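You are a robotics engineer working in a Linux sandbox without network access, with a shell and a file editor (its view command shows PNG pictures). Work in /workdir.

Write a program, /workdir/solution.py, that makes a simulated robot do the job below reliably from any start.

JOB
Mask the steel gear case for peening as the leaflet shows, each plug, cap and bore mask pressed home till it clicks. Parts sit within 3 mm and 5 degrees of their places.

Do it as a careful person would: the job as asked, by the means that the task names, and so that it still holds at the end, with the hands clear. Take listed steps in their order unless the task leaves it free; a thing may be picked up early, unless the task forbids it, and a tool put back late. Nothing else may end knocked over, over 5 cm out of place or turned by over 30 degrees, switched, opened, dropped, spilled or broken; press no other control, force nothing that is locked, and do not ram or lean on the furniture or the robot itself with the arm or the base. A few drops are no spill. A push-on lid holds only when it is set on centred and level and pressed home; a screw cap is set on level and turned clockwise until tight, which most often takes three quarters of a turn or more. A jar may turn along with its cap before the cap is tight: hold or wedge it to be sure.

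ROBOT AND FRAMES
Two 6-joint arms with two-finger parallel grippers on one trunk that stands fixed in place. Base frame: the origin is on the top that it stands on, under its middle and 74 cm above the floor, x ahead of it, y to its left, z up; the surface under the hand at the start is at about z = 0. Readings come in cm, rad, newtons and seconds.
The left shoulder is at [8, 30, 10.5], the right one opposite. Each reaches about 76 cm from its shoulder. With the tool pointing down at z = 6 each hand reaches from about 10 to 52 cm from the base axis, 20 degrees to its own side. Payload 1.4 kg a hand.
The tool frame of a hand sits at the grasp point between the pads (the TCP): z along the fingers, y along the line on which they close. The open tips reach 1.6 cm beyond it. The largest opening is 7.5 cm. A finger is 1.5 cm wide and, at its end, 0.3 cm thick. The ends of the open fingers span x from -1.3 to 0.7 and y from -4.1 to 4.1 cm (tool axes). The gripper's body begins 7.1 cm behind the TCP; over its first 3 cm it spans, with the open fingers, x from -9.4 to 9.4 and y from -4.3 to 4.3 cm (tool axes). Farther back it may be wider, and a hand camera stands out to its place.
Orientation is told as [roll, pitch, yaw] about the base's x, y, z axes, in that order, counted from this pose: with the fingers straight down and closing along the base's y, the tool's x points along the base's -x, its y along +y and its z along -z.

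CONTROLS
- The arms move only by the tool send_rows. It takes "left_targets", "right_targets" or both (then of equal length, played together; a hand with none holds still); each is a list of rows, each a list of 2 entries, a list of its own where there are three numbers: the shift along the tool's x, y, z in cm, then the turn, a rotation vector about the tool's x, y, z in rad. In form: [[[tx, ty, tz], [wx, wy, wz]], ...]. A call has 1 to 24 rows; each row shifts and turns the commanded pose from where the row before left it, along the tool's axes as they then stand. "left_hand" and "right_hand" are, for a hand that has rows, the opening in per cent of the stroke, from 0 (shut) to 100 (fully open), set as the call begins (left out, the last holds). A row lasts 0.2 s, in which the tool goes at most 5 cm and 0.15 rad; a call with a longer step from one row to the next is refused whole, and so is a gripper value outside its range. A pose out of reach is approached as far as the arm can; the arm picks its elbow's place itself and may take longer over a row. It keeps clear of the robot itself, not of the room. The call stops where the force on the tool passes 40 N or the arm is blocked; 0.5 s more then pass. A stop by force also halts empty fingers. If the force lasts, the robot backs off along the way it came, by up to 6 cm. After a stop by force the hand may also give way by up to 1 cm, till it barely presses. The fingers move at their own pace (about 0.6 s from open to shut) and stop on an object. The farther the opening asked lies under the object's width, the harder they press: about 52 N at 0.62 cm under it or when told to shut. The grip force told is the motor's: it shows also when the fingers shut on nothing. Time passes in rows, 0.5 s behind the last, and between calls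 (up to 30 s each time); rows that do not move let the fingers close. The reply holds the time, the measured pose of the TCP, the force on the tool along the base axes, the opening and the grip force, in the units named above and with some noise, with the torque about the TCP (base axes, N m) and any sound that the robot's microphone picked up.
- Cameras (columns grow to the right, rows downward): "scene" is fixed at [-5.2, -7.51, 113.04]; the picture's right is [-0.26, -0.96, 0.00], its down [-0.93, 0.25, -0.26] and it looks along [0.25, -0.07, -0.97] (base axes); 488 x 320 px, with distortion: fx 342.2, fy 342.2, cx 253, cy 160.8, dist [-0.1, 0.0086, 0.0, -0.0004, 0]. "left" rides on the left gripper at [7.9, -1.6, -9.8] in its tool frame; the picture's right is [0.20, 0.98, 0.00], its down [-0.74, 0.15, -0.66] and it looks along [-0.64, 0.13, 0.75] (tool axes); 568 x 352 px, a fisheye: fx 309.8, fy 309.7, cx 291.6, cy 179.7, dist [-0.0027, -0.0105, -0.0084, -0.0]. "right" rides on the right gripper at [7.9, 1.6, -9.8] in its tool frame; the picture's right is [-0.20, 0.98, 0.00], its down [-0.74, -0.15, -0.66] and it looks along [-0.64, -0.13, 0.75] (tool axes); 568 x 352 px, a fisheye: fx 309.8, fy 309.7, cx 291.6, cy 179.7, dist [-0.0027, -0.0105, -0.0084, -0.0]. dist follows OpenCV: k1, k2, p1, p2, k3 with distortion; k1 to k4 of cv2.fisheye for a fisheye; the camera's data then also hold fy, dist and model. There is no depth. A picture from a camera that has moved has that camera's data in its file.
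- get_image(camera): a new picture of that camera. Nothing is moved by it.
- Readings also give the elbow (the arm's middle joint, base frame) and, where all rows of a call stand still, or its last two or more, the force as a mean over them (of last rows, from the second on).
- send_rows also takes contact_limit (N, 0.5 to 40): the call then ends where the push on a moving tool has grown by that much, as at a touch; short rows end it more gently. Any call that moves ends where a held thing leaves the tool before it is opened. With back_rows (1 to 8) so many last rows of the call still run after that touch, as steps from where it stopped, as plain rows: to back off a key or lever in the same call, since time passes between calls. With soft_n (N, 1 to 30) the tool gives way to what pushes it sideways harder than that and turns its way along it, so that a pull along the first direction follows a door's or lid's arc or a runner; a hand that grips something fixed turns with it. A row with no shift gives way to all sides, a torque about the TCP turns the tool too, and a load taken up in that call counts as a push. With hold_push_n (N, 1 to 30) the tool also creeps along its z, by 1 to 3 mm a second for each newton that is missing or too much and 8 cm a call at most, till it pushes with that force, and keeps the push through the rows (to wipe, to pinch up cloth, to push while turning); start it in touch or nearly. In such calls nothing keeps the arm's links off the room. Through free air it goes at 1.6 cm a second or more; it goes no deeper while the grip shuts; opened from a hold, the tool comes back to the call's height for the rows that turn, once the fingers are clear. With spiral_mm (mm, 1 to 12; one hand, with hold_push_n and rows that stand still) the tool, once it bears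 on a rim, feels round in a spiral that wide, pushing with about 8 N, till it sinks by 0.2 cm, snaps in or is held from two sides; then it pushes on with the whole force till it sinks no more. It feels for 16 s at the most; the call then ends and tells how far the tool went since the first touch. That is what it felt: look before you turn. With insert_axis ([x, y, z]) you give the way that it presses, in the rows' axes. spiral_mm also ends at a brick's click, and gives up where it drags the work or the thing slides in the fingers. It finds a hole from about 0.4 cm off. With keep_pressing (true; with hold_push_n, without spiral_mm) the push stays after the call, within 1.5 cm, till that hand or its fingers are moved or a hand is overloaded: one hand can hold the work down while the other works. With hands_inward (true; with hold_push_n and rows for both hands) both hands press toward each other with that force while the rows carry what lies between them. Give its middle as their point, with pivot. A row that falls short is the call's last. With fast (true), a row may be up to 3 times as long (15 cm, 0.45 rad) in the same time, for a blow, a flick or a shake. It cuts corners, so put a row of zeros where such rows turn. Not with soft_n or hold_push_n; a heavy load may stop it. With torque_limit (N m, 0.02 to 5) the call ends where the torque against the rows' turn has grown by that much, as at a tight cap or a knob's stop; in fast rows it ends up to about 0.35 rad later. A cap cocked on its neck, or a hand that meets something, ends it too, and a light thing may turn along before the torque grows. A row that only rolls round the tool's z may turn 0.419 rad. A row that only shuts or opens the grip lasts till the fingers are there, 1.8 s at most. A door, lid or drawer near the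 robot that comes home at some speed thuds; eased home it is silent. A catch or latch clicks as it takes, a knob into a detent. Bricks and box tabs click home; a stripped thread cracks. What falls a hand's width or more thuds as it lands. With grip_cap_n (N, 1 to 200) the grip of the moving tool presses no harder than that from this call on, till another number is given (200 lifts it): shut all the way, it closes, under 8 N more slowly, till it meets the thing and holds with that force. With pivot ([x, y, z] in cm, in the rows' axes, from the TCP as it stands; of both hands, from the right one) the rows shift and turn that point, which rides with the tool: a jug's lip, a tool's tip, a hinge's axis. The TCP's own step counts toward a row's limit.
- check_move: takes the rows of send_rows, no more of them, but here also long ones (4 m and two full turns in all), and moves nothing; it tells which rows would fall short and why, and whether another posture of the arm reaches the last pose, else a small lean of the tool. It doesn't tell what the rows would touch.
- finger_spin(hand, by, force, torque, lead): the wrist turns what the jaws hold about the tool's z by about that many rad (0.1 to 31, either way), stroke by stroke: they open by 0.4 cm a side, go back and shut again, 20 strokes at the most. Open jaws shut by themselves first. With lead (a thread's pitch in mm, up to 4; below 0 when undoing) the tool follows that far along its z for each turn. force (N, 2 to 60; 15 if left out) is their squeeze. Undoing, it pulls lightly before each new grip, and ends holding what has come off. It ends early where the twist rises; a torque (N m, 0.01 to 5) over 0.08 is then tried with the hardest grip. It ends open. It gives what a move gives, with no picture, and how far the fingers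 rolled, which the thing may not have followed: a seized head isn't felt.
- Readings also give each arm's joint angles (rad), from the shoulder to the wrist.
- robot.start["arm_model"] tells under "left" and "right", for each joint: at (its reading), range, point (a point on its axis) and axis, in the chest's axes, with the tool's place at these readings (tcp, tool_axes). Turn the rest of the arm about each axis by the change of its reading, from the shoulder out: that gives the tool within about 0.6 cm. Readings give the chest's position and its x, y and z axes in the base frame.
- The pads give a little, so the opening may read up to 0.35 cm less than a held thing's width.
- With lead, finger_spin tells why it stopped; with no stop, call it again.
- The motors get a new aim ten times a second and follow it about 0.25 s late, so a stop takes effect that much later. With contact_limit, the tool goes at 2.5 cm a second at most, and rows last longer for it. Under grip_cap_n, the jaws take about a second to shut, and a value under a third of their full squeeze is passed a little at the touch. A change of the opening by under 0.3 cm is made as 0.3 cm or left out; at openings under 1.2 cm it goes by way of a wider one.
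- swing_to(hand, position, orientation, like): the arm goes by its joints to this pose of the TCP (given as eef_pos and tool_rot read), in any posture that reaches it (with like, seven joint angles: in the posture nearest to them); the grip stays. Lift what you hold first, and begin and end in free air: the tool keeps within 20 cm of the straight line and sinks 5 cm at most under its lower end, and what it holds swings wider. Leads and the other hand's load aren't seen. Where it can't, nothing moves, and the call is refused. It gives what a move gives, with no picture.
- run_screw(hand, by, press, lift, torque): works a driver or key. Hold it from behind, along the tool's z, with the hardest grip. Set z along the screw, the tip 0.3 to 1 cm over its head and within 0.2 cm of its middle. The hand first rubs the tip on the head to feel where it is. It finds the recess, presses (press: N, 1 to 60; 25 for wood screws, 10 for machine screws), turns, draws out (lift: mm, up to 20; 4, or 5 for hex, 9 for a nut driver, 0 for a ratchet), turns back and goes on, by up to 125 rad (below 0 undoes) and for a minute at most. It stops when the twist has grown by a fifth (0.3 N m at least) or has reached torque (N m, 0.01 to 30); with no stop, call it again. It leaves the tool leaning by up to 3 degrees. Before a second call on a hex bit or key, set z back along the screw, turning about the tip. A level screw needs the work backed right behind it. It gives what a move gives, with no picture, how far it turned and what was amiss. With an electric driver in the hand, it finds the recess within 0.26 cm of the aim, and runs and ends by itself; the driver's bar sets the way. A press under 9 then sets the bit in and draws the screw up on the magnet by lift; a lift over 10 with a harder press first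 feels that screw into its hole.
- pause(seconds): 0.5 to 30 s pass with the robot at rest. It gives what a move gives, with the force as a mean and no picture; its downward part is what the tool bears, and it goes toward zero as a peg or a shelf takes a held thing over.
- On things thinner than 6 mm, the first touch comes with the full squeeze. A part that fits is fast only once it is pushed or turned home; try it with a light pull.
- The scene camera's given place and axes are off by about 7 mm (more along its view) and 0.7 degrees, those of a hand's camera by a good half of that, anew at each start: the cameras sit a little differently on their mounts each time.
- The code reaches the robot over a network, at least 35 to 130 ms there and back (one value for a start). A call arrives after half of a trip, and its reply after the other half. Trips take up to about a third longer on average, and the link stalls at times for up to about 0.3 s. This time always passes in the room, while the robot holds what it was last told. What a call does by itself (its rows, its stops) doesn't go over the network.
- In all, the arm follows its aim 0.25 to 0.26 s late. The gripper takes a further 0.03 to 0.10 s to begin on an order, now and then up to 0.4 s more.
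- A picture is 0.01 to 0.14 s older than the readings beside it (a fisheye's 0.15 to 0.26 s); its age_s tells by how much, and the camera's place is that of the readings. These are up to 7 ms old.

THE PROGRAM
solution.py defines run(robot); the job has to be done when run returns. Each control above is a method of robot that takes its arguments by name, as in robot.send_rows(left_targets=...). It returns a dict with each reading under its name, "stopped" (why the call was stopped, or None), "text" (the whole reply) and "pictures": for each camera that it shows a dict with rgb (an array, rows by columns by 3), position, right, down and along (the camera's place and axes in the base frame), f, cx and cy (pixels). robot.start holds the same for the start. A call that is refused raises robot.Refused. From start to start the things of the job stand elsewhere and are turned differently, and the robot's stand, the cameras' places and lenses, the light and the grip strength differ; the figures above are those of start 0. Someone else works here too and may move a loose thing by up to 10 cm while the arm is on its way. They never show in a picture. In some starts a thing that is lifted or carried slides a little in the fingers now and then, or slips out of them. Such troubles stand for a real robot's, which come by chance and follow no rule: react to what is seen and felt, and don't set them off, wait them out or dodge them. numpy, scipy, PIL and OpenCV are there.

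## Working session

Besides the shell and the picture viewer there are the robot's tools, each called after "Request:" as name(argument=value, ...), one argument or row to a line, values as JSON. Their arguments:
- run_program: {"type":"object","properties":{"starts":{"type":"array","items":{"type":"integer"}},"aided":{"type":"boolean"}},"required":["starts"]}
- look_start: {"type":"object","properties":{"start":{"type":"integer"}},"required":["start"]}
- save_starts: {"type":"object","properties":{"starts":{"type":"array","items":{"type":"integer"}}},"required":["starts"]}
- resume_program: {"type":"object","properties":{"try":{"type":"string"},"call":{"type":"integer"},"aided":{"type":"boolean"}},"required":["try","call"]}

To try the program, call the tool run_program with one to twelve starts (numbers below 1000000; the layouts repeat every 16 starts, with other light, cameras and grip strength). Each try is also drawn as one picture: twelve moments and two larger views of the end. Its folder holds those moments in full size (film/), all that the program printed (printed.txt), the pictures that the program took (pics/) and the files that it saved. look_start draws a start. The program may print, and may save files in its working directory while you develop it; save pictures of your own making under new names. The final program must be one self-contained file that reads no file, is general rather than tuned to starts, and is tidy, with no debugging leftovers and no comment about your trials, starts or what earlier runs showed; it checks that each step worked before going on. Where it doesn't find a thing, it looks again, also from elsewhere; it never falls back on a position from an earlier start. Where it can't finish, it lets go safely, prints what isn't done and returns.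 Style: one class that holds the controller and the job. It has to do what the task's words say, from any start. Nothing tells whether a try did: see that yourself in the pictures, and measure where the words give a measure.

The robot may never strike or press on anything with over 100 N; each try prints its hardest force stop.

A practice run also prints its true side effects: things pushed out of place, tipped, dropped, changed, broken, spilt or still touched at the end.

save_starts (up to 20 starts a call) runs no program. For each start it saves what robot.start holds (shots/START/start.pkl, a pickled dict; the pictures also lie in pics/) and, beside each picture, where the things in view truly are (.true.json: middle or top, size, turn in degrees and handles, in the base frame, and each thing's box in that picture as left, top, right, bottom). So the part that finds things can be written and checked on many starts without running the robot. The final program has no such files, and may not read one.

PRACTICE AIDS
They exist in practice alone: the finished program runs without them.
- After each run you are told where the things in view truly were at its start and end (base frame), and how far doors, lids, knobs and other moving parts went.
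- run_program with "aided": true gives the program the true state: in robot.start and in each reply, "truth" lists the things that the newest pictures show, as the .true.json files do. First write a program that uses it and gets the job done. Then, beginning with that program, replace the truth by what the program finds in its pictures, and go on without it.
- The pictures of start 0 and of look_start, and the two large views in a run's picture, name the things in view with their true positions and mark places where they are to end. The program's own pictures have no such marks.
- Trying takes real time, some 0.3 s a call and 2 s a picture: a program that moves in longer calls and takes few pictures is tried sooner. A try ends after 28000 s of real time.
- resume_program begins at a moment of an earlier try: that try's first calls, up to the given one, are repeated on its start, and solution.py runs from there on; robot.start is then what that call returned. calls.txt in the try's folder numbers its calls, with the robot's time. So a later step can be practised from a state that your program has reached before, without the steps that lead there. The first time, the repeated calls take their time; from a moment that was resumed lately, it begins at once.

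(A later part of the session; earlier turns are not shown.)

```bash
cd /workdir; cat src/c_vision.py src/d_plan.py
```

```text
# ---------------------------------------------------------------- pictures

def make_view(picture):
    axes = Rotation.from_matrix(np.array([picture[name] for name in ("right", "down", "along")], float).T)
    return SimpleNamespace(rgb=np.asarray(picture["rgb"]), told=pose(picture["position"], axes.as_matrix()),
                           focal=np.array([picture["f"], picture.get("fy", picture["f"])], float),
                           centre=np.array([picture["cx"], picture["cy"]], float),
                           dist=np.array(picture.get("dist", np.zeros(5)), float),
                           fisheye=picture.get("model") == "fisheye")


def lens_gain(view, square):
    k = view.dist
    if view.fisheye:
        return 1 + square * (k[0] + square * (k[1] + square * (k[2] + square * k[3])))
    return 1 + square * (k[0] + square * (k[1] + square * k[4]))


def pixels(view, points):
    """Where points, given in the camera's frame, show in its picture."""
    off = np.hypot(points[..., 0], points[..., 1]) + 1e-9
    if view.fisheye:
        spread = np.minimum(np.arctan2(off, points[..., 2]), 1.25)
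    else:
        spread = np.minimum(off / np.maximum(points[..., 2], 1e-3), 1.5)
    return points[..., :2] * (spread * lens_gain(view, spread ** 2) / off)[..., None] * view.focal + view.centre


def project(view, points):
    return pixels(view, (np.asarray(points, float) - view.pose[:3, 3]) @ view.pose[:3, :3])


def rays(view, spots):
    """The directions, in the base frame, in which these pixels look."""
    flat = (np.asarray(spots, float) - view.centre) / view.focal
    seen = np.linalg.norm(flat, axis=-1, keepdims=True) + 1e-9
    spread = seen
    for _ in range(8):
        spread = np.minimum(seen / lens_gain(view, spread ** 2), 1.3)
    angle = spread if view.fisheye else np.arctan(spread)
    return np.concatenate([flat / seen * np.sin(angle), np.cos(angle)], -1) @ view.pose[:3, :3].T


def on_level(view, spots, height):
    """Where the rays of these pixels meet a level plane."""
    way = rays(view, spots)
    return view.pose[:3, 3] + way * ((height - view.pose[2, 3]) / np.minimum(way[..., 2], -1e-3))[..., None]


def inside(view, spots, border=0):
    size = np.array(view.rgb.shape[1::-1])
    return ((spots >= border) & (spots <= size - 1 - border)).all(-1)


def sample(image, spots):
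    if image.ndim == 3:
        return np.stack([sample(image[..., channel], spots) for channel in range(image.shape[2])], -1)
    return map_coordinates(image, [spots[..., 1], spots[..., 0]], output=np.float32, order=1, mode="nearest")


def fill_hull(mask, spots, value=1):
    hull = cv2.convexHull(np.round(np.clip(spots, -2000, 2000) * 8).astype(np.int32))
    cv2.fillConvexPoly(mask, hull, value, shift=3)


def grown(mask, by):
    return cv2.dilate(mask.astype(np.uint8), cv2.getStructuringElement(cv2.MORPH_ELLIPSE, (2 * by + 1,) * 2))


def slopes(view, blur):
    grey = cv2.GaussianBlur(np.sqrt(view.rgb.mean(2, dtype=np.float32) + 5), (0, 0), blur)
    return np.dstack([cv2.Sobel(grey, cv2.CV_32F, 1, 0), cv2.Sobel(grey, cv2.CV_32F, 0, 1)]) / 8


def edge_pixels(view, seen, points, ways):
    """Pixels and unit normals of a thing's edge points, for its pose in the camera's frame."""
    spots = pixels(view, carry(seen, points))
    along = unit(pixels(view, carry(seen, points + 0.01 * ways)) - spots)
    return spots, np.stack([along[:, 1], -along[:, 0]], -1)


def edge_match(slope, spots, normals, cap):
    """How much better the picture's edges run along the expected ones than across them, for each point."""
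    column = np.clip(np.round(spots[..., 0]).astype(int), 0, slope.shape[1] - 1)
    row = np.clip(np.round(spots[..., 1]).astype(int), 0, slope.shape[0] - 1)
    right, down = slope[row, column, 0], slope[row, column, 1]
    return (np.minimum(np.abs(right * normals[:, 0] + down * normals[:, 1]), cap)
            - np.minimum(np.abs(right * normals[:, 1] - down * normals[:, 0]), cap))


def fit_edges(view, seen, edges, strength, reaches, stiffness, expected=None):
    """Moves a thing's pose in the camera's frame till its edges lie on those of the picture.

    edges(pose) gives its edge points and their ways, strength(spots, normals, reach) how much of an edge
    shows at pixels along each normal (1 is a clear one). Stiffness holds the pose near the expected one.
    """
    expected = seen if expected is None else expected
    nudges = nudge(np.eye(6) * 1e-4)
    for reach in reaches:
        points, ways = edges(seen)
        spots, normals = edge_pixels(view, seen, points, ways)
        keep = inside(view, spots, 4)
        points, spots, normals = points[keep], spots[keep], normals[keep]
        if len(points) < 8:
            return None
        offsets = np.arange(-reach, reach + 0.01, 0.5)
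        shown = strength(spots[:, None] + normals[:, None] * offsets[:, None], normals[:, None], reach)
        best = (shown * (1 - 0.3 * (offsets / reach) ** 2)).argmax(1)
        middle, rows = np.clip(best, 1, len(offsets) - 2), np.arange(len(best))
        before, peak, after = (shown[rows, middle + k] for k in (-1, 0, 1))
        off = offsets[middle] + np.clip(0.25 * (before - after) / np.minimum(before - 2 * peak + after, -1e-6),
                                        -0.5, 0.5)
        trust = np.where((best == middle) & (peak > 0.2), np.minimum(peak, 1), 0)
        goal = spots + normals * off[:, None]
        for _ in range(4):
            spots = pixels(view, carry(seen, points))
            miss = ((goal - spots) * normals).sum(1)
            rates = ((pixels(view, carry(seen @ nudges, points)) - spots) * normals).sum(-1).T / 1e-4
            weight = trust / (1 + (miss / (0.25 * reach)) ** 2) / (0.4 * reach) ** 2
            firmness, pull = rates.T @ (rates * weight[:, None]), rates.T @ (miss * weight)
            step = np.linalg.solve(firmness + stiffness, pull + stiffness @ step_between(seen, expected))
            seen = seen @ nudge(step)
    hits = (trust > 0) & (np.abs(miss) < 0.9)
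    return SimpleNamespace(seen=seen, firmness=firmness, pull=pull - firmness @ step, hits=int(hits.sum()),
                           share=hits.sum() / max(1, (shown.max(1) >= 0).sum()))


def outline(view, seen, shape):
    """The points of a round part that make its silhouette, running clockwise in the picture."""
    circle, hulls = ring(36), []
    for piece in shape:
        corners = np.vstack([circle * radius + UP * height for height, radius in piece])
        spots = pixels(view, carry(seen, corners))
        order = cv2.convexHull(spots.astype(np.float32), returnPoints=False).ravel()
        hulls.append((corners[order], spots[order]))
    points, ways = [], []
    for corners, spots in hulls:
        corners, spots = np.vstack([corners, corners[:1]]), np.vstack([spots, spots[:1]])
        run = np.r_[0, np.cumsum(np.linalg.norm(np.diff(spots, axis=0), axis=1))]
        marks = np.linspace(0, run[-1], int(np.clip(run[-1] / 2, 8, 110)), endpoint=False)
        piece = np.clip(np.searchsorted(run, marks, side="right") - 1, 0, len(run) - 2)
        way = corners[piece + 1] - corners[piece]
        here = corners[piece] + way * ((marks - run[piece]) / (np.diff(run)[piece] + 1e-9))[:, None]
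        at, free = pixels(view, carry(seen, here)), np.ones(len(here), bool)
        for others, hull in hulls:
            if len(others) != len(corners) - 1 or not np.array_equal(others, corners[:-1]):
                side = unit(np.roll(hull, -1, 0) - hull)
                free &= (((at[:, None] - hull) * side[:, ::-1] * [1, -1]).sum(-1)).max(1) > 1.0
        points.append(here[free])
        ways.append(unit(way[free]))
    return np.vstack(points), np.vstack(ways)


def silhouette(view, place, shape, mask, corner=(0, 0)):
    circle = ring(16)
    for piece in shape:
        corners = np.vstack([circle * radius + UP * height for height, radius in piece])
        fill_hull(mask, project(view, carry(place, corners)) - corner)
    return mask


def ramp(values, zero, one):
    return np.clip((values - zero) / (one - zero), 0, 1)


def surroundings(image):
    """The median of a wide neighbourhood of each pixel, for values from 0 to 1."""
    small = cv2.medianBlur(np.clip(image[::4, ::4] * 255, 0, 255).astype(np.uint8), 23)
    return cv2.resize(small.astype(np.float32) / 255, image.shape[::-1])


def add_colours(view):
    """Says for each pixel how much it looks like each kind of part, with the bench's wood as the measure."""
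    rgb = cv2.GaussianBlur(view.rgb.astype(np.float32), (0, 0), 0.6) + 1
    hue, depth, light = np.moveaxis(cv2.cvtColor(rgb[::4, ::4] / 256, cv2.COLOR_RGB2HSV), -1, 0)
    wooden = (hue > 22) & (hue < 42) & (depth > 0.3) & (depth < 0.68) & (light > 0.3) & (light < 0.98)
    view.tones = np.log(rgb + 12)
    if wooden.sum() > 2000:
        wood = np.median(rgb[::4, ::4][wooden] / rgb[::4, ::4, 1][wooden][:, None], 0)
        rgb *= (np.array([1.26, 1.0, 0.71]) / wood).astype(np.float32)
    hue, depth, light = np.moveaxis(cv2.cvtColor(rgb / 256, cv2.COLOR_RGB2HSV), -1, 0)
    hue = (hue + 60) % 360 - 60
    lit = ramp(light, 0.06, 0.13)
    brighter = light / (surroundings(light) + 0.01)
    paler = surroundings(depth) - depth
    view.depth, view.light = depth, light
    view.like = {
        "red": ramp(hue, 19, 14) * ramp(hue, -40, -20) * ramp(depth, 0.45, 0.62) * lit,
        "orange": ramp(hue, 12, 17) * ramp(hue, 32, 28) * ramp(depth, 0.62, 0.76) * lit,
        "yellow": ramp(hue, 33, 38) * ramp(hue, 70, 60) * ramp(depth, 0.52, 0.7) * lit,
        "green": ramp(hue, 75, 100) * ramp(hue, 180, 160) * ramp(depth, 0.2, 0.38) * lit,
        "blue": ramp(hue, 190, 205) * ramp(hue, 260, 240) * ramp(depth, 0.25, 0.45) * ramp(light, 0.05, 0.12),
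        "white": np.maximum(ramp(paler, 0.08, 0.18) * ramp(brighter, 0.65, 0.85) * ramp(depth, 0.55, 0.45),
                            ramp(depth, 0.4, 0.3) * ramp(brighter, 1.4, 1.9)) * lit,
    }
    view.wood = (hue > 21) & (hue < 50) & (depth > 0.26) & (depth < 0.72) & (light > 0.2)
    view.coloured = sum(view.like[kind] for kind in ORDER if kind != "white") > 0.5


def hidden_by_fingers(view, points):
    """Whether a finger stands between the camera and these points."""
    trail = points[:, None] + unit(view.pose[:3, 3] - points)[:, None] * np.arange(0.1, 9, 0.14)[:, None]
    hidden = np.zeros(len(points), bool)
    for tool, gap in view.hands:
        if np.linalg.norm(points.mean(0) - tool[:3, 3]) < 12:
            hidden |= in_fingers(carry(np.linalg.inv(tool), trail), gap, 0.05).any(1)
    return hidden


def part_strength(view, kind):
    """Edge strength for a part: a change of colour, with the part's own colour on the inner side only."""
    def strength(spots, normals, reach):
        change = np.linalg.norm(sample(view.tones, spots + 0.5 * normals) - sample(view.tones, spots - 0.5 * normals),
                                axis=-1)
        if kind == "white":
            return change / 0.1
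        inner, outer = (sample(view.like[kind], spots + by * normals) for by in (-2, 2.5))
        return change / 0.12 * ramp(inner, 0.1, 0.4) * ramp(outer, 0.95, 0.6)

    return strength


def track_part(view, kind, place, spread, span):
    """Fits a part whose pose is roughly known. Spread: the doubt in cm across and along the view and in rad."""
    part, strength = PARTS[kind], part_strength(view, kind)
    from_base = np.linalg.inv(view.pose)

    def edges(seen):
        points, ways = outline(view, seen, part.shape)
        shown = ~hidden_by_fingers(view, carry(view.pose @ seen, points))
        return points[shown], ways[shown]

    seen = expected = from_base @ place
    sight = unit(middle(seen, kind))
    points, ways = edges(seen)
    if len(points) < 8 or not inside(view, pixels(view, middle(seen, kind)), 5):
        return None
    if span:
        spots, normals = edge_pixels(view, seen, points[::2], ways[::2])
        shifts = np.array(list(product(np.linspace(-span, span, 2 * int(span / 1.4) + 1), repeat=2)))
        score = np.minimum(strength(spots + shifts[:, None], normals, 2), 1.5).mean(1)
        shift = shifts[(score * (1 - 0.2 * (shifts ** 2).sum(1) / span ** 2)).argmax()]
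        way = rays(view, pixels(view, middle(seen, kind)) + shift) @ view.pose[:3, :3]
        seen = shifted(seen, (way - sight) * np.linalg.norm(middle(seen, kind)))
    to_middle = adjoint(pose(-UP * part.length / 2))
    sight = sight @ seen[:3, :3]
    stiffness = np.diag([spread[0] ** -2] * 3 + [spread[2] ** -2] * 2 + [1e4])
    stiffness[:3, :3] += np.outer(sight, sight) * (spread[1] ** -2 - spread[0] ** -2)
    fit = fit_edges(view, seen, edges, strength, (4, 3, 2, 2), to_middle.T @ stiffness @ to_middle, expected)
    if fit:
        fit.place = view.pose @ fit.seen
    return fit


def blobs(view, kind):
    """The patches of a kind's colour that are large enough for it: each one's place on the bench, and its pixels."""
    part = PARTS[kind]
    count, labels, boxes, centres = cv2.connectedComponentsWithStats(
        ((view.like[kind] > 0.5) & ~view.blocked).astype(np.uint8))
    spots = on_level(view, centres, min(part.radius, 1.2))
    sizes = boxes[:, 4] * ((spots - view.pose[:3, 3]) ** 2).sum(1) / view.focal.prod()
    usual = np.pi * part.radius ** 2 if part.lying is None else part.length * 2 * part.head * 0.85
    return [SimpleNamespace(spot=spots[k], centre=centres[k], mask=labels == k, size=sizes[k] / usual)
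            for k in range(1, count) if boxes[k, 4] >= 5 and 0.25 < sizes[k] / usual < 3]


def resting_guesses(view, kind, blob, floors):
    """Poses in which a part may rest where the patch shows, the best match first."""
    part = PARTS[kind]
    tilts = [0] if part.lying is None else [part.lying, 0.85, np.pi - 0.85, np.pi] + [0] * part.is_cap
    reach = int(2.5 * np.sqrt(blob.mask.sum())) + 8
    corner = np.maximum(np.round(blob.centre).astype(int) - reach, 0)
    window = np.s_[corner[1]:corner[1] + 2 * reach, corner[0]:corner[0] + 2 * reach]
    shown, free = blob.mask[window], ~view.blocked[window]
    guesses = []
    for floor, tilt in product(floors, tilts):
        best = []
        for heading in np.radians(np.arange(0, 360 if 0 < tilt < np.pi else 1, 12)):
            place = pose(axes=turn(UP * heading) @ turn([0, tilt, 0]))
            height = floor - underside(place, kind) + middle(place, kind)[2]
            place, centre = shifted(place, -middle(place, kind)), blob.centre
            for _ in range(2):
                moved = shifted(place, on_level(view, centre, height))
                drawn = (silhouette(view, moved, part.shape, np.zeros(shown.shape, np.uint8), corner) > 0) & free
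                if drawn.any():
                    centre = centre + blob.centre - corner - np.argwhere(drawn).mean(0)[::-1]
            best.append(((drawn & shown).sum() / (drawn | shown).sum(), moved))
        usual = tilt == part.lying or (tilt == 0 and kind != "blue")
        guesses += [SimpleNamespace(match=match, place=place, odd=(not usual) + 0.5 * (floor > 0))
                    for match, place in sorted(best, key=lambda guess: -guess[0])[:1]]
    return sorted(guesses, key=lambda guess: 0.04 * guess.odd - guess.match)


def flipped(place, kind):
    return place @ pose(UP * PARTS[kind].length, DOWN)


def cap_mouth(view, kind, place):
    """Which end of a cap faces the camera (0 or 1), how squarely, and how dark its middle is against its rim."""
    part = PARTS[kind]
    facing = unit(view.pose[:3, 3] - middle(place, kind)) @ place[:3, 2]
    end = int(facing > 0)
    centre, rim = (sample(view.light, project(view, carry(place, ring(12) * radius + UP * end * part.length)))
                   for radius in (0.18, part.head - 0.17))
    return end, abs(facing), np.median(centre) / (np.percentile(rim, 65) + 1e-3)


def case_strength(view, covered):
    by_blur = {}

    def strength(spots, normals, reach):
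        if reach not in by_blur:
            by_blur[reach] = slopes(view, 0.4 + 0.16 * reach)
        across = np.abs((sample(by_blur[reach], spots) * normals).sum(-1)) / 0.6
        return np.where(sample(covered, spots[:, spots.shape[1] // 2])[:, None] > 0.5, -1, across)

    return strength


def search_case(view, seen, filled, covered):
    """The case's pose in a hand camera's frame, when the camera's own pose is off by centimetres."""
    points, ways = (array[::2] for array in case_edges(filled))
    slope = slopes(view, 2.0) * (1 - covered[..., None])
    shifts = np.array(list(product(range(-48, 49, 3), repeat=2)))
    best = (-np.inf,)
    for rise, yaw in product((-1.6, -0.8, 0, 0.8, 1.6), (-0.05, 0, 0.05)):
        tried = seen @ pose(UP * rise, turn(UP * yaw))
        spots, normals = edge_pixels(view, tried, points, ways)
        keep = inside(view, spots)
        score = edge_match(slope, spots[keep] + shifts[:, None], normals[keep], 0.3).sum(1)
        if keep.any() and score.max() > best[0]:
            best = (score.max(), tried, spots[keep], shifts[score.argmax()])
    if len(best) == 1:
        return seen
    _, tried, spots, shift = best
    before, after = (rays(view, at) @ view.pose[:3, :3] for at in (spots, spots + shift))
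    return pose(axes=Rotation.align_vectors(after, before)[0].as_matrix()) @ tried


def find_case_from_above(view, filled):
    """The best place for the case in the scene picture, and how much it stands out from any other place."""
    cell, half = 0.3, 56
    xs, ys = np.arange(-5, 72, cell), np.arange(-80, 62, cell)
    spots = project(view, np.stack(np.meshgrid(xs, ys, [BOSS_TOP], indexing="ij"), -1)[:, :, 0])
    above = SimpleNamespace(rgb=sample(view.rgb.astype(np.float32), spots))
    slope = slopes(above, 0.9) * inside(view, spots)[..., None]
    steep = np.linalg.norm(slope, axis=-1) + 1e-6
    doubled = (slope[..., 1] + 1j * slope[..., 0]) ** 2 / steep ** 2 * np.minimum(steep, 0.5)
    points, ways = case_edges(filled)
    yaws, scores = np.radians(np.arange(0, 360, 2.5)), []
    for yaw in yaws:
        row, column = (np.round(points @ turn(UP * yaw).T / cell).astype(int)[:, :2] + half).T
        pattern = np.zeros((2 * half + 1,) * 2, complex)
        pattern[row, column] = -((ways[:, 0] + 1j * ways[:, 1]) * np.exp(1j * yaw)) ** 2 / len(points)
        scores.append(sum(cv2.filter2D(side(doubled).astype(np.float32), -1, side(pattern).astype(np.float32),
                                       borderType=cv2.BORDER_CONSTANT) for side in (np.real, np.imag)))
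    scores = np.array(scores)
    yaw, row, column = np.unravel_index(scores.argmax(), scores.shape)
    elsewhere = np.hypot(xs[:, None] - xs[row], ys - ys[column]) > 6
    return pose([xs[row], ys[column], 0], turn(UP * yaws[yaw])), scores.max() / scores.max(0)[elsewhere].max()


# ---------------------------------------------------------------- ways to hold a part

CELL = 0.25
GRID = np.stack(np.meshgrid(np.arange(-8, 74, CELL), np.arange(-92, 70, CELL), [0.0], indexing="ij"), -1)[:, :, 0]
HEADINGS = turn(np.radians(np.arange(0, 360, 10))[:, None] * UP)


def cells(points):
    index = np.round((points[..., :2] - GRID[0, 0, :2]) / CELL).astype(int)
    return np.clip(index[..., 0], 0, GRID.shape[0] - 1), np.clip(index[..., 1], 0, GRID.shape[1] - 1)


def raise_disc(heights, centre, radius, top):
    (first_x, last_x), (first_y, last_y) = cells(np.array([centre - radius, centre + radius]))
    window = np.s_[first_x:last_x + 1, first_y:last_y + 1]
    within = np.linalg.norm(GRID[window][..., :2] - centre[:2], axis=-1) <= radius
    heights[window] = np.maximum(heights[window], top * within)


def backed(tools, by):
    return tools @ pose(-UP * by)


def head_hold(kind, take):
    """A part's pose in the tool's frame when its head is held and its foot points ahead."""
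    return pose([MIDDLE, 0, TIP - take + PARTS[kind].length], DOWN)


def way_in(kind):
    """How far a part goes into or onto its seat."""
    return BOSSES[kind][2] - BOSS_TOP if PARTS[kind].is_cap else 1.0


def centred(grip, kind):
    """A part's pose in the tool's frame once the pads have squared it between them, if they hold it by its sides."""
    if abs(grip[1, 2]) > 0.5:
        return grip
    axes = axes_from(grip[:3, 2] * [1, 0, 1], grip[:3, 0])
    return pose(middle(grip, kind) * [1, 0, 1] - axes[:, 2] * PARTS[kind].length / 2, axes)


def resting_like(place, kind):
    """The pose, on the bench at the origin, in which to set down a part that is now held in this one."""
    axis, part = place[:3, 2], PARTS[kind]
    if part.lying is None or (part.is_cap and axis[2] > 0.9):
        tilt = 0
    elif abs(axis[2]) > 0.6:
        tilt = 0.7 if axis[2] > 0 else np.pi - 0.85
    else:
        tilt = part.lying
    wanted = unit(axis * [1, 1, 0] + [1e-6, 0, 0]) * np.sin(tilt) + UP * np.cos(tilt)
    across = np.cross(axis, wanted)
    result = pose(axes=turn(unit(across) * np.arctan2(np.linalg.norm(across), axis @ wanted)) @ place[:3, :3])
    return shifted(result, -middle(result, kind) * [1, 1, 0] - UP * underside(result, kind))


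def grips(kind, place):
    """Ways to take a part that rests in this pose, each with the tool's pose, the opening, its use and its cost.

    The use is "fit" where the part can go straight to its seat, "pass" where the other hand can take
    its head, and "move" where it can only be put down elsewhere.
    """
    part, axis, found = PARTS[kind], place[:3, 2], []
    floor = underside(place, kind) + 0.12

    def add(use, axes, anchor, tool_x, depth, width, cost):
        for spare in (0.9, 0.45):
            tools = pose(anchor - axes @ [tool_x, 0, TIP - depth], axes)
            tips = list(product((FINGER[-1, 1], EDGE), np.array([-1, 1]) * ((width + spare) / 2 + 0.27), [TIP]))
            back = np.maximum(floor - carry(tools, tips)[..., 2].min(-1), 0) / -axes[:, 2, 2]
            keep = depth - back > 0.28
            found.append(SimpleNamespace(tools=backed(tools, back[:, None])[keep], gap=width + spare, use=use,
                                         cost=(cost + 0.15 * (spare < 0.9))[keep]))

    if abs(axis[2]) > 0.9:
        top = along(place, part.length * (axis[2] > 0))
        width = 2 * part.head + 0.4 if axis[2] > 0 else 2 * part.radius
        for lean in (0, -0.2, 0.2, -0.4, 0.4, -0.6, 0.6):
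            use = "fit" if axis[2] > 0 and abs(lean) < 0.3 else "move"
            add(use, HEADINGS @ DOWN @ turn([0, lean, 0]), top - UP * 0.6, MIDDLE, part.take - 0.6 + 0.4 * part.is_cap,
                width, np.full(len(HEADINGS), 0.5 * abs(lean)))
        return found
    level = unit(axis * [1, 1, 0])
    leans, cants = np.array(list(product(np.arange(-0.75, 0.76, 0.125), (0, -0.1, 0.1, -0.2, 0.2)))).T
    leaning = turn(cants[:, None] * [1, 0, 0]) @ turn(leans[:, None] * [0, 1, 0])
    cost = 0.2 * np.abs(leans) + 0.6 * np.abs(cants)
    axes = axes_from(-UP, level) @ leaning
    ahead = np.arcsin(axes[:, :, 2] @ axis)
    clear = (ahead > -0.12) & (ahead < 0.8)
    add("pass", axes[clear], along(place, part.give), EDGE, 0.75, 2 * part.radius, cost[clear])
    for sign in (1, -1):
        add("move", axes_from(-UP, sign * level) @ leaning, along(place, part.length / 2 if part.is_cap else 2.2),
            0.0, 0.75, 2 * part.radius, cost)
        add("move", axes_from(-UP, sign * np.cross(UP, level)) @ leaning, middle(place, kind),
            0.0, 0.75, part.length + 0.3, cost + 0.25)
    return found


def taker_poses(place, giver, kind, take):
    """The two poses in which a hand holds a part's head with its fingers across those of the giver."""
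    across = giver[..., :3, 1]
    crossed = np.stack([axes_from(place[..., :3, 2], sign * across) for sign in (1, -1)])
    return pose(place[..., :3, 3], crossed) @ np.linalg.inv(head_hold(kind, take))


def blocked_by_hand(view, tool, gap):
    """The pixels of a hand camera's picture that its own gripper fills."""
    mask = np.zeros(view.rgb.shape[:2], np.uint8)
    for finger in finger_points(gap):
        for piece in (finger[:, 2] > -1.3, finger[:, 2] < -1.1):
            fill_hull(mask, project(view, carry(tool, finger[piece])))
    fill_hull(mask, project(view, carry(tool, list(product((-9.4, 1.5), (-5.5, 0, 5.5), (-5.2, -7.1))))))
    return mask
```

```bash
cd /workdir; head -c 29000 src/e_job.py
```

```text
# ---------------------------------------------------------------- the controller and the job

STILL = [[0.0, 0.0, 0.0], [0.0, 0.0, 0.0]]
PARKED = np.array([0.7, -0.35, 2.1, 1.3, 0.0, 0.0])
STANDOFF = 3.5
HOVER = 1.2
ERROR_SPREAD = np.array([0.035] * 6 + [0.02] * 4 + [0.5] * 3 + [0.008] * 3)


class Masker:
    """Finds the case and the parts, turns each part upright and presses it home.

    A step that does not work raises RuntimeError; the job then puts down what it holds and tries again.
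    """

    def __init__(self, robot):
        self.robot = robot
        self.now = robot.start
        self.random = np.random.default_rng(0)
        self.lens = {hand: make_view(robot.start["pictures"][hand]) for hand in SIDE}
        self.told_mount = {hand: np.linalg.inv(self.read_pose(hand)) @ self.lens[hand].told for hand in SIDE}
        self.errors = {hand: np.zeros(16) for hand in SIDE}
        self.slack = {hand: np.zeros(6) for hand in SIDE}
        self.held = {hand: None for hand in SIDE}
        self.finger_fits = {}
        self.case_fits = []
        self.case = None
        self.filled = set()
        self.parts = []
        self.bare = np.zeros(GRID.shape[:2], bool)
        self.meetings = {}
        self.map_bench()

    # ------------------------------------------------------------ readings

    def read_pose(self, hand):
        axes = Rotation.from_euler("xyz", self.now[hand + "_tool_rot"]).as_matrix() @ DOWN
        return pose(self.now[hand + "_eef_pos"], axes)

    def joints(self, hand):
        return joints_for(SIDE[hand], self.read_pose(hand))

    def gap(self, hand):
        return self.now[hand + "_finger_gap"]

    def tool_at(self, hand, joints, errors=None):
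        """Where the tool truly is at these readings of the joints."""
        errors = self.errors[hand] if errors is None else errors
        return arm_shape(SIDE[hand], joints + joint_error(SIDE[hand], joints, errors))[0]

    def tool(self, hand):
        return self.tool_at(hand, self.joints(hand))

    def joints_to(self, hand, tool):
        """The readings of the joints at which the tool truly has this pose."""
        true = joints = joints_for(SIDE[hand], tool)
        for _ in range(2):
            joints = true - joint_error(SIDE[hand], joints, self.errors[hand])
        return joints

    def room(self, hand, tools):
        """How far the joint nearest to a stop is from it; below zero where a pose is out of reach."""
        true = joints_for(SIDE[hand], tools)
        joints = true - self.errors[hand][:6]
        return np.minimum(np.minimum(joints - JOINT_LOW, JOINT_HIGH - joints).min(-1), true[..., 2] - JOINT_LOW[2])

    def mount(self, hand, errors=None):
        return self.told_mount[hand] @ nudge((self.errors[hand] if errors is None else errors)[10:])

    # ------------------------------------------------------------ free space

    def map_bench(self):
        """Takes all that was never seen to be bare wood as standing there: low, or rising away from the robot."""
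        taken = ~self.bare
        if self.case is not None:
            taken &= ~self.on_case(GRID, 1.0)
        taken = cv2.morphologyEx(taken.astype(np.uint8), cv2.MORPH_OPEN, np.ones((9, 9), np.uint8))
        far = cv2.morphologyEx(taken * (GRID[..., 0] > 40), cv2.MORPH_OPEN, np.ones((29, 29), np.uint8))
        self.low = 1.6 * grown(taken, 1)
        self.tall = np.minimum(1.5 * CELL * cv2.distanceTransform(grown(far, 2), cv2.DIST_L2, 5), 28)
        raise_disc(self.tall, np.zeros(3), 6.5, 100)
        for side in SIDE.values():
            raise_disc(self.tall, np.array([6.0, 30.0 * side, 0]), 4.5, 14)

    def on_case(self, points, margin):
        return (np.abs((points - self.case[:3, 3]) @ self.case[:3, :2]) < np.array(PLATE[:2]) + margin).all(-1)

    def heights(self, without=None, low=True):
        """How high things stand on each cell of the bench."""
        heights = np.maximum(self.tall, self.low * low)
        if self.case is None:
            return np.maximum(heights, 6)
        heights = np.maximum(heights, PLATE[2] * self.on_case(GRID, 0.1))
        for index, (kind, _, _) in enumerate(SEATS):
            seat, part = seat_place(self.case, index), PARTS[kind]
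            raise_disc(heights, seat[:3, 3], BOSSES[kind][0] + 0.1, BOSS_TOP)
            top = seat[2, 3] + part.length if index in self.filled else BOSSES[kind][2]
            raise_disc(heights, seat[:3, 3], part.head + 0.2, top)
        for other in self.parts:
            if other is not without and low:
                part = PARTS[other.kind]
                raise_disc(heights, other.spot, max(part.radius, 1.3), other.spot[2] + 0.8)
                if part.lying is None:
                    raise_disc(heights, other.spot, 1.5, part.length)
        return heights

    @staticmethod
    def clearance(heights, tools, points):
        """How far the lowest of these points of the hand stays above what stands under it."""
        points = carry(tools, points)
        return (points[..., 2] - heights[cells(points)]).min(-1)

    def load_points(self, hand):
        held = self.held[hand]
        points = hand_points(self.gap(hand))
        return points if held is None else np.vstack([points, carry(held.grip, part_points(held.kind))])

    def apart(self, hand, tools):
        """The distance between this hand at these poses and the other hand where it is."""
        other = carry(self.tool(OTHER[hand]), self.load_points(OTHER[hand]))
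        return cKDTree(other).query(carry(tools, self.load_points(hand)))[0].min(-1)

    # ------------------------------------------------------------ moving

    def call(self, control, **arguments):
        self.now = getattr(self.robot, control)(**arguments)
        for hand, held in self.held.items():
            if held is not None and self.gap(hand) < 0.25:
                self.held[hand] = None
                self.lose(held.kind, self.tool(hand)[:3, 3])
                raise RuntimeError(f"the {NAMES[held.kind]} slipped out of the {hand} hand")
        return self.now

    def follow(self, hand, path, **options):
        """Runs the arm through joint readings that lie close together, leading each joint by its friction."""
        side, start = SIDE[hand], self.joints(hand)
        lead = JOINT_FRICTION * np.clip((path[-1] - np.vstack([start, path])[-2]) / 0.0015, -1, 1)
        aims = arm_shape(side, np.vstack([start + self.slack[hand], path + lead]))[0]
        rows = [[step[:3].tolist(), step[3:].tolist()] for step in step_between(aims[:-1], aims[1:])]
        for first in range(0, len(rows), 24):
            stopped = self.call("send_rows", **{hand + "_targets": rows[first:first + 24]}, **options)["stopped"]
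            if stopped:
                self.slack[hand] = np.zeros(6)
                return stopped
        self.note_slack(hand, start, path[-1] + lead)
        return None

    def note_slack(self, hand, start, aim):
        """Keeps track of how far each joint's aim lies ahead of it within its friction."""
        moved = self.joints(hand) - start
        within = np.clip(aim - self.joints(hand), -JOINT_FRICTION, JOINT_FRICTION)
        self.slack[hand] = np.where(np.abs(moved) > 0.002, np.sign(moved) * JOINT_FRICTION, within)

    def glide(self, hand, goal, pace=1.5, **options):
        """Moves the tool in a straight line, by about pace cm a row; returns why it was stopped, if it was."""
        start = self.tool(hand)
        step = step_between(start, goal)
        count = int(max(np.linalg.norm(step[:3]) / pace, np.linalg.norm(step[3:]) / 0.09)) + 1
        shares = np.arange(1, count + 1)[:, None] / count
        return self.follow(hand, self.joints_to(hand, start @ nudge(shares * step)), **options)

    def settle(self, hand, goal, point, within, tries=3):
        """Moves up to a pose and corrects till a point that rides with the tool is within so much of its place."""
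        for _ in range(tries):
            miss = (carry(self.tool(hand), [point]) - carry(goal, [point]))[0] @ goal[:3, :3]
            if np.linalg.norm(miss / within) < 1:
                return
            if self.glide(hand, goal):
                raise RuntimeError(f"the {hand} hand met something")

    def swing(self, hand, joints):
        start, goal = self.joints(hand), arm_shape(SIDE[hand], joints)[0]
        try:
            stopped = self.call("swing_to", hand=hand, position=goal[:3, 3].tolist(),
                                orientation=Rotation.from_matrix(goal[:3, :3] @ DOWN).as_euler("xyz").tolist())["stopped"]
            self.note_slack(hand, start, joints)
        except self.robot.Refused:
            count = int(np.abs(joints - start).sum() / 0.1) + 1
            stopped = self.follow(hand, np.linspace(start, joints, count + 1)[1:])
        if stopped or np.linalg.norm(self.read_pose(hand)[:3, 3] - goal[:3, 3]) > 2.5:
            raise RuntimeError(f"the {hand} arm did not get through: {stopped}")

    def travel(self, hand, goal, alone=True):
        """Takes the tool to a pose by the first route that keeps clear of the bench and of the other hand."""
        if alone:
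            self.park(OTHER[hand])
        start, end = self.joints(hand), self.joints_to(hand, goal)
        routes = [[]] + [route for lift in np.outer((0.2, 0.45), [0, -1, 0, 0, 0, 0])
                         for route in ([start + lift], [end + lift], [start + lift, end + lift])]
        tucked = [np.r_[joints[0], PARKED[1:5], joints[5]] for joints in (start, end)]
        routes += [tucked[:1], tucked[1:], tucked]
        heights, points, best = self.heights(), self.load_points(hand), (-np.inf,)
        for route in routes:
            stops = [start] + route + [end]
            tools = self.tool_at(hand, np.vstack([np.linspace(*leg, 30) for leg in zip(stops, stops[1:])]))
            spare = np.inf
            for space, wanted in ((self.clearance(heights, tools, points), 2.5), (self.apart(hand, tools), 5.0)):
                way = np.linalg.norm(tools[:, None, :3, 3] - tools[[0, -1], :3, 3], axis=-1)
                spare = min(spare, (space - np.minimum(wanted, (space[[0, -1]] - 0.5 + 0.1 * way).min(1))).min())
            if spare > best[0]:
                best = (spare, stops)
            if spare >= 0:
                break
        if best[0] < -1.5:
            raise RuntimeError(f"no free way for the {hand} hand")
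        for before, stop in zip(best[1], best[1][1:]):
            for joints in np.linspace(before, stop, int(abs(stop[0] - before[0]) / 1.5) + 2)[1:]:
                self.swing(hand, joints)

    def park(self, hand):
        joints = PARKED * [SIDE[hand], 1, 1, 1, 1, 1]
        if np.abs(self.joints(hand) - joints).max() > 0.15:
            self.travel(hand, self.tool_at(hand, joints), alone=False)

    def set_gap(self, hand, gap):
        if abs(self.gap(hand) - gap) > 0.2:
            self.call("send_rows", **{hand + "_targets": [STILL], hand + "_hand": float(100 * gap / STROKE)})

    def shut(self, hand, kind, place):
        self.call("send_rows", **{hand + "_targets": [STILL] * 2, hand + "_hand": 0})
        if self.gap(hand) < 0.25:
            raise RuntimeError(f"the {hand} hand shut on nothing")
        self.held[hand] = SimpleNamespace(kind=kind, grip=centred(np.linalg.inv(self.tool(hand)) @ place, kind))

    def release(self, hand, spare=0.9):
        self.held[hand] = None
        self.set_gap(hand, self.gap(hand) + spare)

    # ------------------------------------------------------------ looking

    def look(self, camera):
        self.call("pause", seconds=0.5)
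        view = make_view(self.robot.get_image(camera=camera)["pictures"][camera])
        view.camera, view.readings = camera, {hand: (self.joints(hand), self.gap(hand)) for hand in SIDE}
        add_colours(view)
        return self.place_camera(view)

    def place_camera(self, view):
        """Gives a picture its camera's true pose, as far as known, and the pixels that the robot itself fills."""
        view.hands = [(self.tool_at(hand, joints), gap) for hand, (joints, gap) in view.readings.items()]
        view.pose, blocked = view.told, np.zeros(view.rgb.shape[:2], np.uint8)
        if view.camera in SIDE:
            joints, gap = view.readings[view.camera]
            view.tool = self.tool_at(view.camera, joints)
            view.pose = view.tool @ self.mount(view.camera)
            blocked = blocked_by_hand(view, view.tool, gap)
        view.blocked = grown(blocked, 2) > 0
        return view

    def shows(self, hand, tools, points):
        """Which points of the bench a hand's camera shows from each of these poses, and from how far."""
        lens, cameras = self.lens[hand], tools @ self.mount(hand)
        lens.pose = self.mount(hand)
        free = grown(blocked_by_hand(lens, np.eye(4), self.gap(hand)), 8) == 0
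        seen = carry(np.linalg.inv(cameras), points)
        spots = pixels(lens, seen)
        column, row = np.moveaxis(np.clip(spots, 0, np.array(free.shape[::-1]) - 1).astype(int), -1, 0)
        return inside(lens, spots, 14) & free[row, column], np.linalg.norm(seen, axis=-1)

    def lookouts(self, hand):
        """A fresh set of poses high over the bench that this arm reaches."""
        low, high = np.array([[-1.7, -0.7, 1.0, -0.6, -0.7, -1.8], [1.7, 0.7, 2.7, 1.4, 0.7, 1.8]])
        tools = self.tool_at(hand, self.random.uniform(low, high, (9000, 6)))
        x, y, z = tools[:, :3, 3].T
        tools = tools[(tools[:, 2, 2] < -0.5) & (z > 9) & (z < 28) & (x > 12) & (y * SIDE[hand] > -10) & (abs(y) < 58)]
        return tools[self.clearance(self.heights(), tools, hand_points(STROKE)) > 4][:700]

    def aim_at(self, hand, point, distance, chance):
        """A pose from which the camera looks down on a point, clear of the fingers; None if there is none."""
        lens = self.lens[hand]
        lens.pose = self.mount(hand)
        sight = rays(lens, lens.centre * [1, 0.45])
        leans = turn(list(product((0, -0.3, 0.3), np.arange(-0.75, 0.76, 0.25), [0])))
        axes = (HEADINGS[:, None] @ DOWN @ leans).reshape(-1, 3, 3)
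        tools = pose(point - axes @ (lens.pose[:3, 3] + distance * sight), axes)
        room = self.room(hand, tools)
        fine = (room > 0.05) & (self.clearance(self.heights(), tools, hand_points(self.gap(hand))) > 2.5)
        score = (np.minimum(room, 0.3) - 2 * (axes @ sight)[:, 2] + chance * self.random.random(len(tools))
                 - 0.02 * np.abs(joints_for(SIDE[hand], tools)[:, 3:] - [1.0, 0, 0]).sum(1))
        return tools[np.where(fine, score, -np.inf).argmax()] if fine.any() else None

    # ------------------------------------------------------------ finding the case and the arms' errors

    def see_fingers(self, view):
        hand, slope = view.camera, {}

        def strength(spots, normals, reach):
            slope.setdefault(reach, slopes(view, min(2.0, 0.5 + 0.15 * reach)))
            return (sample(slope[reach], spots) * normals).sum(-1) / 0.8

        edges = finger_edges(view.readings[hand][1])
        seen = np.linalg.inv(self.mount(hand))
        stiffness = adjoint(seen).T @ np.diag(ERROR_SPREAD[10:] ** -2.0) @ adjoint(seen)
        fit = fit_edges(view, seen, lambda _: edges, strength, (22, 14, 8, 5, 3, 2, 2), stiffness)
        if fit and fit.share > 0.6 and fit.hits > getattr(self.finger_fits.get(hand), "hits", 0):
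            spread = np.linalg.inv(fit.firmness + 0.2 * stiffness) + np.diag([0.03] * 3 + [0.003] * 3) ** 2
            fit.weights = np.linalg.cholesky(np.linalg.inv(spread)).T
            self.finger_fits[hand] = fit
            self.reckon()

    def see_case(self, view, case=None):
        """Fits the case in a hand camera's picture; None if it is not about where it is thought to be."""
        covered = view.blocked.astype(np.uint8)
        for index in self.filled:
            silhouette(view, seat_place(self.case, index), PARTS[SEATS[index][0]].shape, covered)
        held = self.held[view.camera]
        if held is not None:
            silhouette(view, view.tool @ held.grip, PARTS[held.kind].shape, covered)
        covered = grown(covered, 3)
        edges, strength = case_edges(self.filled), case_strength(view, covered)
        seen = np.linalg.inv(view.pose) @ (self.case if case is None else case)
        stiffness = np.diag(np.array([2.0] * 3 + [0.1] * 3) ** -2)
        for search in (False, True):
            start = search_case(view, seen, self.filled, covered) if search else seen
            fit = fit_edges(view, start, lambda _: edges, strength, (7, 5, 4, 3, 2, 2), stiffness)
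            if fit and fit.hits > 80 and fit.share > 0.55:
                return fit
        return None

    def learn(self, view, fit):
        """Adds a sight of the case to those from which the arms' errors are reckoned."""
        spread = adjoint(fit.seen) @ np.linalg.inv(fit.firmness) @ adjoint(fit.seen).T
        spread += np.diag([0.05] * 3 + [0.0025] * 3) ** 2
        self.case_fits.append(SimpleNamespace(
            hand=view.camera, joints=view.readings[view.camera][0], camera=np.linalg.inv(fit.seen),
            weights=np.linalg.cholesky(np.linalg.inv(spread)).T))
        self.reckon()
        self.place_camera(view)

    def reckon(self):
        """Finds the joint errors, camera mounts and place of the case that best explain all sights so far."""
        start = np.eye(4) if self.case is None else self.case

        def case_at(values):
            return start @ pose([values[32], values[33], 0], turn(UP * values[34]))

        def misses(values):
            found = [values[32:] / [2.0, 2.0, 0.1]]
            for hand, errors in zip(SIDE, values[:32].reshape(2, 16)):
                found.append(errors / ERROR_SPREAD)
                mount, fingers = self.mount(hand, errors), self.finger_fits.get(hand)
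                if fingers:
                    found.append(fingers.weights @ step_between(fingers.seen, np.linalg.inv(mount)))
                fits = [fit for fit in self.case_fits if fit.hand == hand]
                if fits:
                    joints, cameras, weights = (np.array([getattr(fit, name) for fit in fits])
                                                for name in ("joints", "camera", "weights"))
                    steps = step_between(case_at(values) @ cameras, self.tool_at(hand, joints, errors) @ mount)
                    found.append((weights @ steps[..., None]).ravel())
            return np.concatenate(found)

        values = least_squares(misses, np.r_[self.errors["left"], self.errors["right"], 0, 0, 0], loss="soft_l1",
                               f_scale=2.0, x_scale=np.r_[ERROR_SPREAD, ERROR_SPREAD, 1, 1, 0.03], max_nfev=25).x
        self.errors = dict(zip(SIDE, values[:32].reshape(2, 16)))
        if self.case is not None:
            self.case = case_at(values)

    def case_views(self, hand):
        """Poses that show much of the case, each as unlike the ones before it as can be."""
        tools = self.lookouts(hand)
        shown, distance = self.shows(hand, tools, carry(self.case, case_edges()[0][::12]))
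        slant = (tools @ self.mount(hand))[:, 2, 3] / distance.mean(1)
        worth = shown.mean(1) * ramp(slant, 0.4, 0.7) * ramp(distance.mean(1), 55, 25)
        joints, novelty = joints_for(SIDE[hand], tools) * [1.5, 2, 2, 1.5, 1.5, 0.6], np.full(len(tools), 2.5)
        while True:
            best = (worth * novelty).argmax()
            novelty = np.minimum(novelty, np.linalg.norm(joints - joints[best], axis=1))
            yield tools[best]

    def find_case(self):
        for hand in SIDE:
            self.park(hand)
        view = self.look("scene")
        self.case = find_case_from_above(view, self.filled)[0]
        return view

    def calibrate(self):
        """Looks at the case from several poses of each arm; returns the pictures."""
        for hand in SIDE:
            self.set_gap(hand, STROKE)
        views = [self.find_case()]
        for hand in sorted(SIDE, key=lambda hand: -SIDE[hand] * self.case[1, 3]):
            good = 0
            for _, tool in zip(range(12), self.case_views(hand)):
                self.travel(hand, tool)
                views.append(self.look(hand))
                self.see_fingers(views[-1])
                view = self.place_camera(views[-1])
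                cases = [self.case] + [self.case @ pose(axes=turn(UP * np.pi))] * (not self.case_fits)
                fits = [(fit.hits, k, fit) for k, fit in enumerate(self.see_case(view, case) for case in cases) if fit]
                if fits:
                    self.case = cases[max(fits)[1]]
                    self.learn(view, max(fits)[2])
                    good += 1
                if good == 5:
                    break
            if good < 3 or hand not in self.finger_fits:
                raise RuntimeError(f"the {hand} camera could not make out the case and the fingers")
        return views

    # ------------------------------------------------------------ finding the parts

    def lose(self, kind, point):
        """Notes where a part was last known to be, so that it is looked for there."""
        self.parts.append(SimpleNamespace(kind=kind, spot=point * [1, 1, 0] + UP * 0.8, place=None, worth=0.5, fails=0))

    def forget(self, part):
        self.parts = [other for other in self.parts if other is not part]

    def loose_blobs(self, view, kind):
        """The patches of a kind's colour that are not on a seated part and lie on the bench."""
        found = []
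        seats = [middle(seat_place(self.case, index), kind) for index in self.filled if SEATS[index][0] == kind]
        for blob in blobs(view, kind):
            sight = rays(view, blob.centre)
            seated = any(np.linalg.norm(np.cross(seat - view.pose[:3, 3], sight)) < 1.0 for seat in seats)
            reach = min(np.hypot(blob.spot[0] - 6, blob.spot[1] - 30 * side) for side in SIDE.values())
            steel = kind == "white" and self.on_case(on_level(view, blob.centre, BOSS_TOP), 0.3)
            if not seated and not steel and reach < 64 and blob.spot[0] > 0 and sight[2] < -0.45:
                found.append(blob)
        return found

    def note_bench(self, view):
        if view.camera not in SIDE:
            return
        near = np.linalg.norm(GRID[..., :2] - view.pose[:2, 3], axis=-1) < 1.4 * view.pose[2, 3]
        clear = cv2.erode(((view.wood | view.coloured) & ~view.blocked).astype(np.float32), np.ones((3, 3)))
        for height in (0, 1.4):
            spots = project(view, GRID[near] + UP * height)
            self.bare[near] |= inside(view, spots) & (sample(clear, spots) > 0.5)

    def note_parts(self, view):
        for kind in ORDER:
            for blob in self.loose_blobs(view, kind):
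                around = (grown(blob.mask, 9) > grown(blob.mask, 4)) & ~view.blocked
                bench = (view.wood | (view.light < 0.38))[around].mean() if around.any() else 0
                worth = bench * np.exp(-np.log(blob.size) ** 2) * (1 if view.camera in SIDE else 0.4)
                if worth < 0.15 or self.tall[cells(blob.spot)] > 2.5:
                    continue
                known = [part for part in self.parts if part.kind == kind
                         and np.linalg.norm(part.spot - blob.spot) < 1.4 + PARTS[kind].radius]
                if not known:
                    self.parts.append(SimpleNamespace(kind=kind, spot=blob.spot, place=None, worth=worth, fails=0))
                elif worth > known[0].worth:
                    known[0].spot, known[0].worth = blob.spot, worth

    def sweep(self, views=()):
        """Looks the bench over with both hands' cameras, till all within reach has been seen."""
        points = GRID[::8, ::8].reshape(-1, 3)
        reach = np.min([np.hypot(points[:, 0] - 6, points[:, 1] - 30 * side) for side in SIDE.values()], 0)
        wanted = (reach > 8) & (reach < 60) & (points[:, 0] > 4) & (points[:, 0] < 58) & (abs(points[:, 1] + 15) < 65)
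        points, views = points[wanted], [self.place_camera(view) for view in views]

        def covers(hand, tools):
            shown, distance = self.shows(hand, tools, points)
            return shown & (distance < 48) & ((tools @ self.mount(hand))[:, 2, 3, None] > 0.62 * distance)

        unseen = np.ones(len(points))
        for view in views:
            self.note_bench(view)
            if view.camera in SIDE:
                unseen *= 1 - 0.8 * covers(view.camera, view.tool[None])[0]
        self.map_bench()
        for hand in SIDE:
            self.set_gap(hand, STROKE)
            tools = self.lookouts(hand)
            cover = covers(hand, tools)
            for _ in range(5):
                gain = cover @ (unseen * (points[:, 1] * SIDE[hand] > -6))
                if gain.max() < 20:
                    break
                self.travel(hand, tools[gain.argmax()])
                views.append(self.look(hand))
                self.note_bench(views[-1])
                unseen *= 1 - 0.9 * cover[gain.argmax()]
        self.map_bench()
        for view in views:
            self.note_parts(view)

    def floors_near(self, spot):
        """The heights of the surfaces on which a part that shows here may rest."""
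        around = spot + np.vstack([ring(12) * radius for radius in (0.5, 1.5, 2.5)])
        if self.on_case(around, 0).any():
            return (0.0, PLATE[2], BOSS_TOP + 0.1)
        return (0.0, 1.6) if self.low[cells(around)].any() else (0.0,)

    def make_out(self, view, part):
        """Finds the pose of a loose part in a close picture; False if nothing like it shows near its place."""
        kind, fits = part.kind, []
        if part.place is not None:
            fit = track_part(view, kind, part.place, (0.4, 0.15, 0.15), 12)
            if fit and fit.share > 0.8:
                fits.append((fit.share, fit))
        near = sorted(self.loose_blobs(view, kind), key=lambda blob: np.linalg.norm(blob.spot - part.spot))
        if not fits and near and np.linalg.norm(near[0].spot - part.spot) < 12:
            for guess in resting_guesses(view, kind, near[0], self.floors_near(near[0].spot))[:4]:
                fit = track_part(view, kind, guess.place, (0.4, 0.15, 0.12), 6)
                if fit and fit.share > 0.5 and guess.match > 0.4:
                    fits.append((fit.share + guess.match - 0.08 * guess.odd, fit))
        if not fits:
            return False
        part.place = max(fits, key=lambda fit: fit[0])[1].place
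        if PARTS[kind].is_cap:
            end, facing, tone = cap_mouth(view, kind, part.place)
            if facing > 0.25 and (tone < 0.7) == bool(end):
                part.place = flipped(part.place, kind)
        part.spot, part.worth = middle(part.place, kind), 1.0
        self.parts = [other for other in self.parts if other is part or other.kind != kind
                      or np.linalg.norm(other.spot - part.spot) > 1.4 + PARTS[kind].radius]
        return True

    def examine(self, part):
        """Takes a close look at a part, with the hand that will likely pick it up."""
        reach = {hand: np.hypot(part.spot[0] - 6, part.spot[1] - 30 * side) for hand, side in SIDE.items()}
        fitters = self.fitters(part.kind)
        pickers = fitters if PARTS[part.kind].lying is None else [OTHER[hand] for hand in fitters]
        hands = sorted(SIDE, key=lambda hand: reach[hand] - 100 * (hand in pickers and reach[hand] < 46))
        looks = 0
        for hand, distance in product(hands, (19, 24, 30)):
            tool = self.aim_at(hand, part.spot, distance, 0.5 * (looks + part.fails))
            if tool is None:
                continue
            self.travel(hand, tool)
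            view = self.look(hand)
            self.note_bench(view)
            if self.make_out(view, part):
                return self.map_bench()
            looks += 1
            if looks > (part.worth > 0.45):
                break
        self.forget(part)
        raise RuntimeError(f"no {NAMES[part.kind]} where one seemed to be")

    def next_part(self, kind):
        """The part to take next; if none is known, the bench is searched again."""
        def known():
            return [part for part in self.parts if part.kind == kind]

        if not known():
            for hand in SIDE:
                self.park(hand)
            self.note_parts(self.look("scene"))
        if not known():
            self.sweep()
        if not known():
            raise RuntimeError(f"no {NAMES[kind]} in sight")
        return max(known(), key=lambda part: part.worth + (part.place is not None) - 0.7 * part.fails)

    # ------------------------------------------------------------ handling a part

    def open_seats(self, kind):
        return [index for index, seat in enumerate(SEATS) if seat[0] == kind and index not in self.filled]

    def seat_poses(self, hand, kind, grip):
        """For each open seat and heading: the seat, the tool's pose with the part home, and the joints' room."""
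        seats = np.repeat(self.open_sea
```

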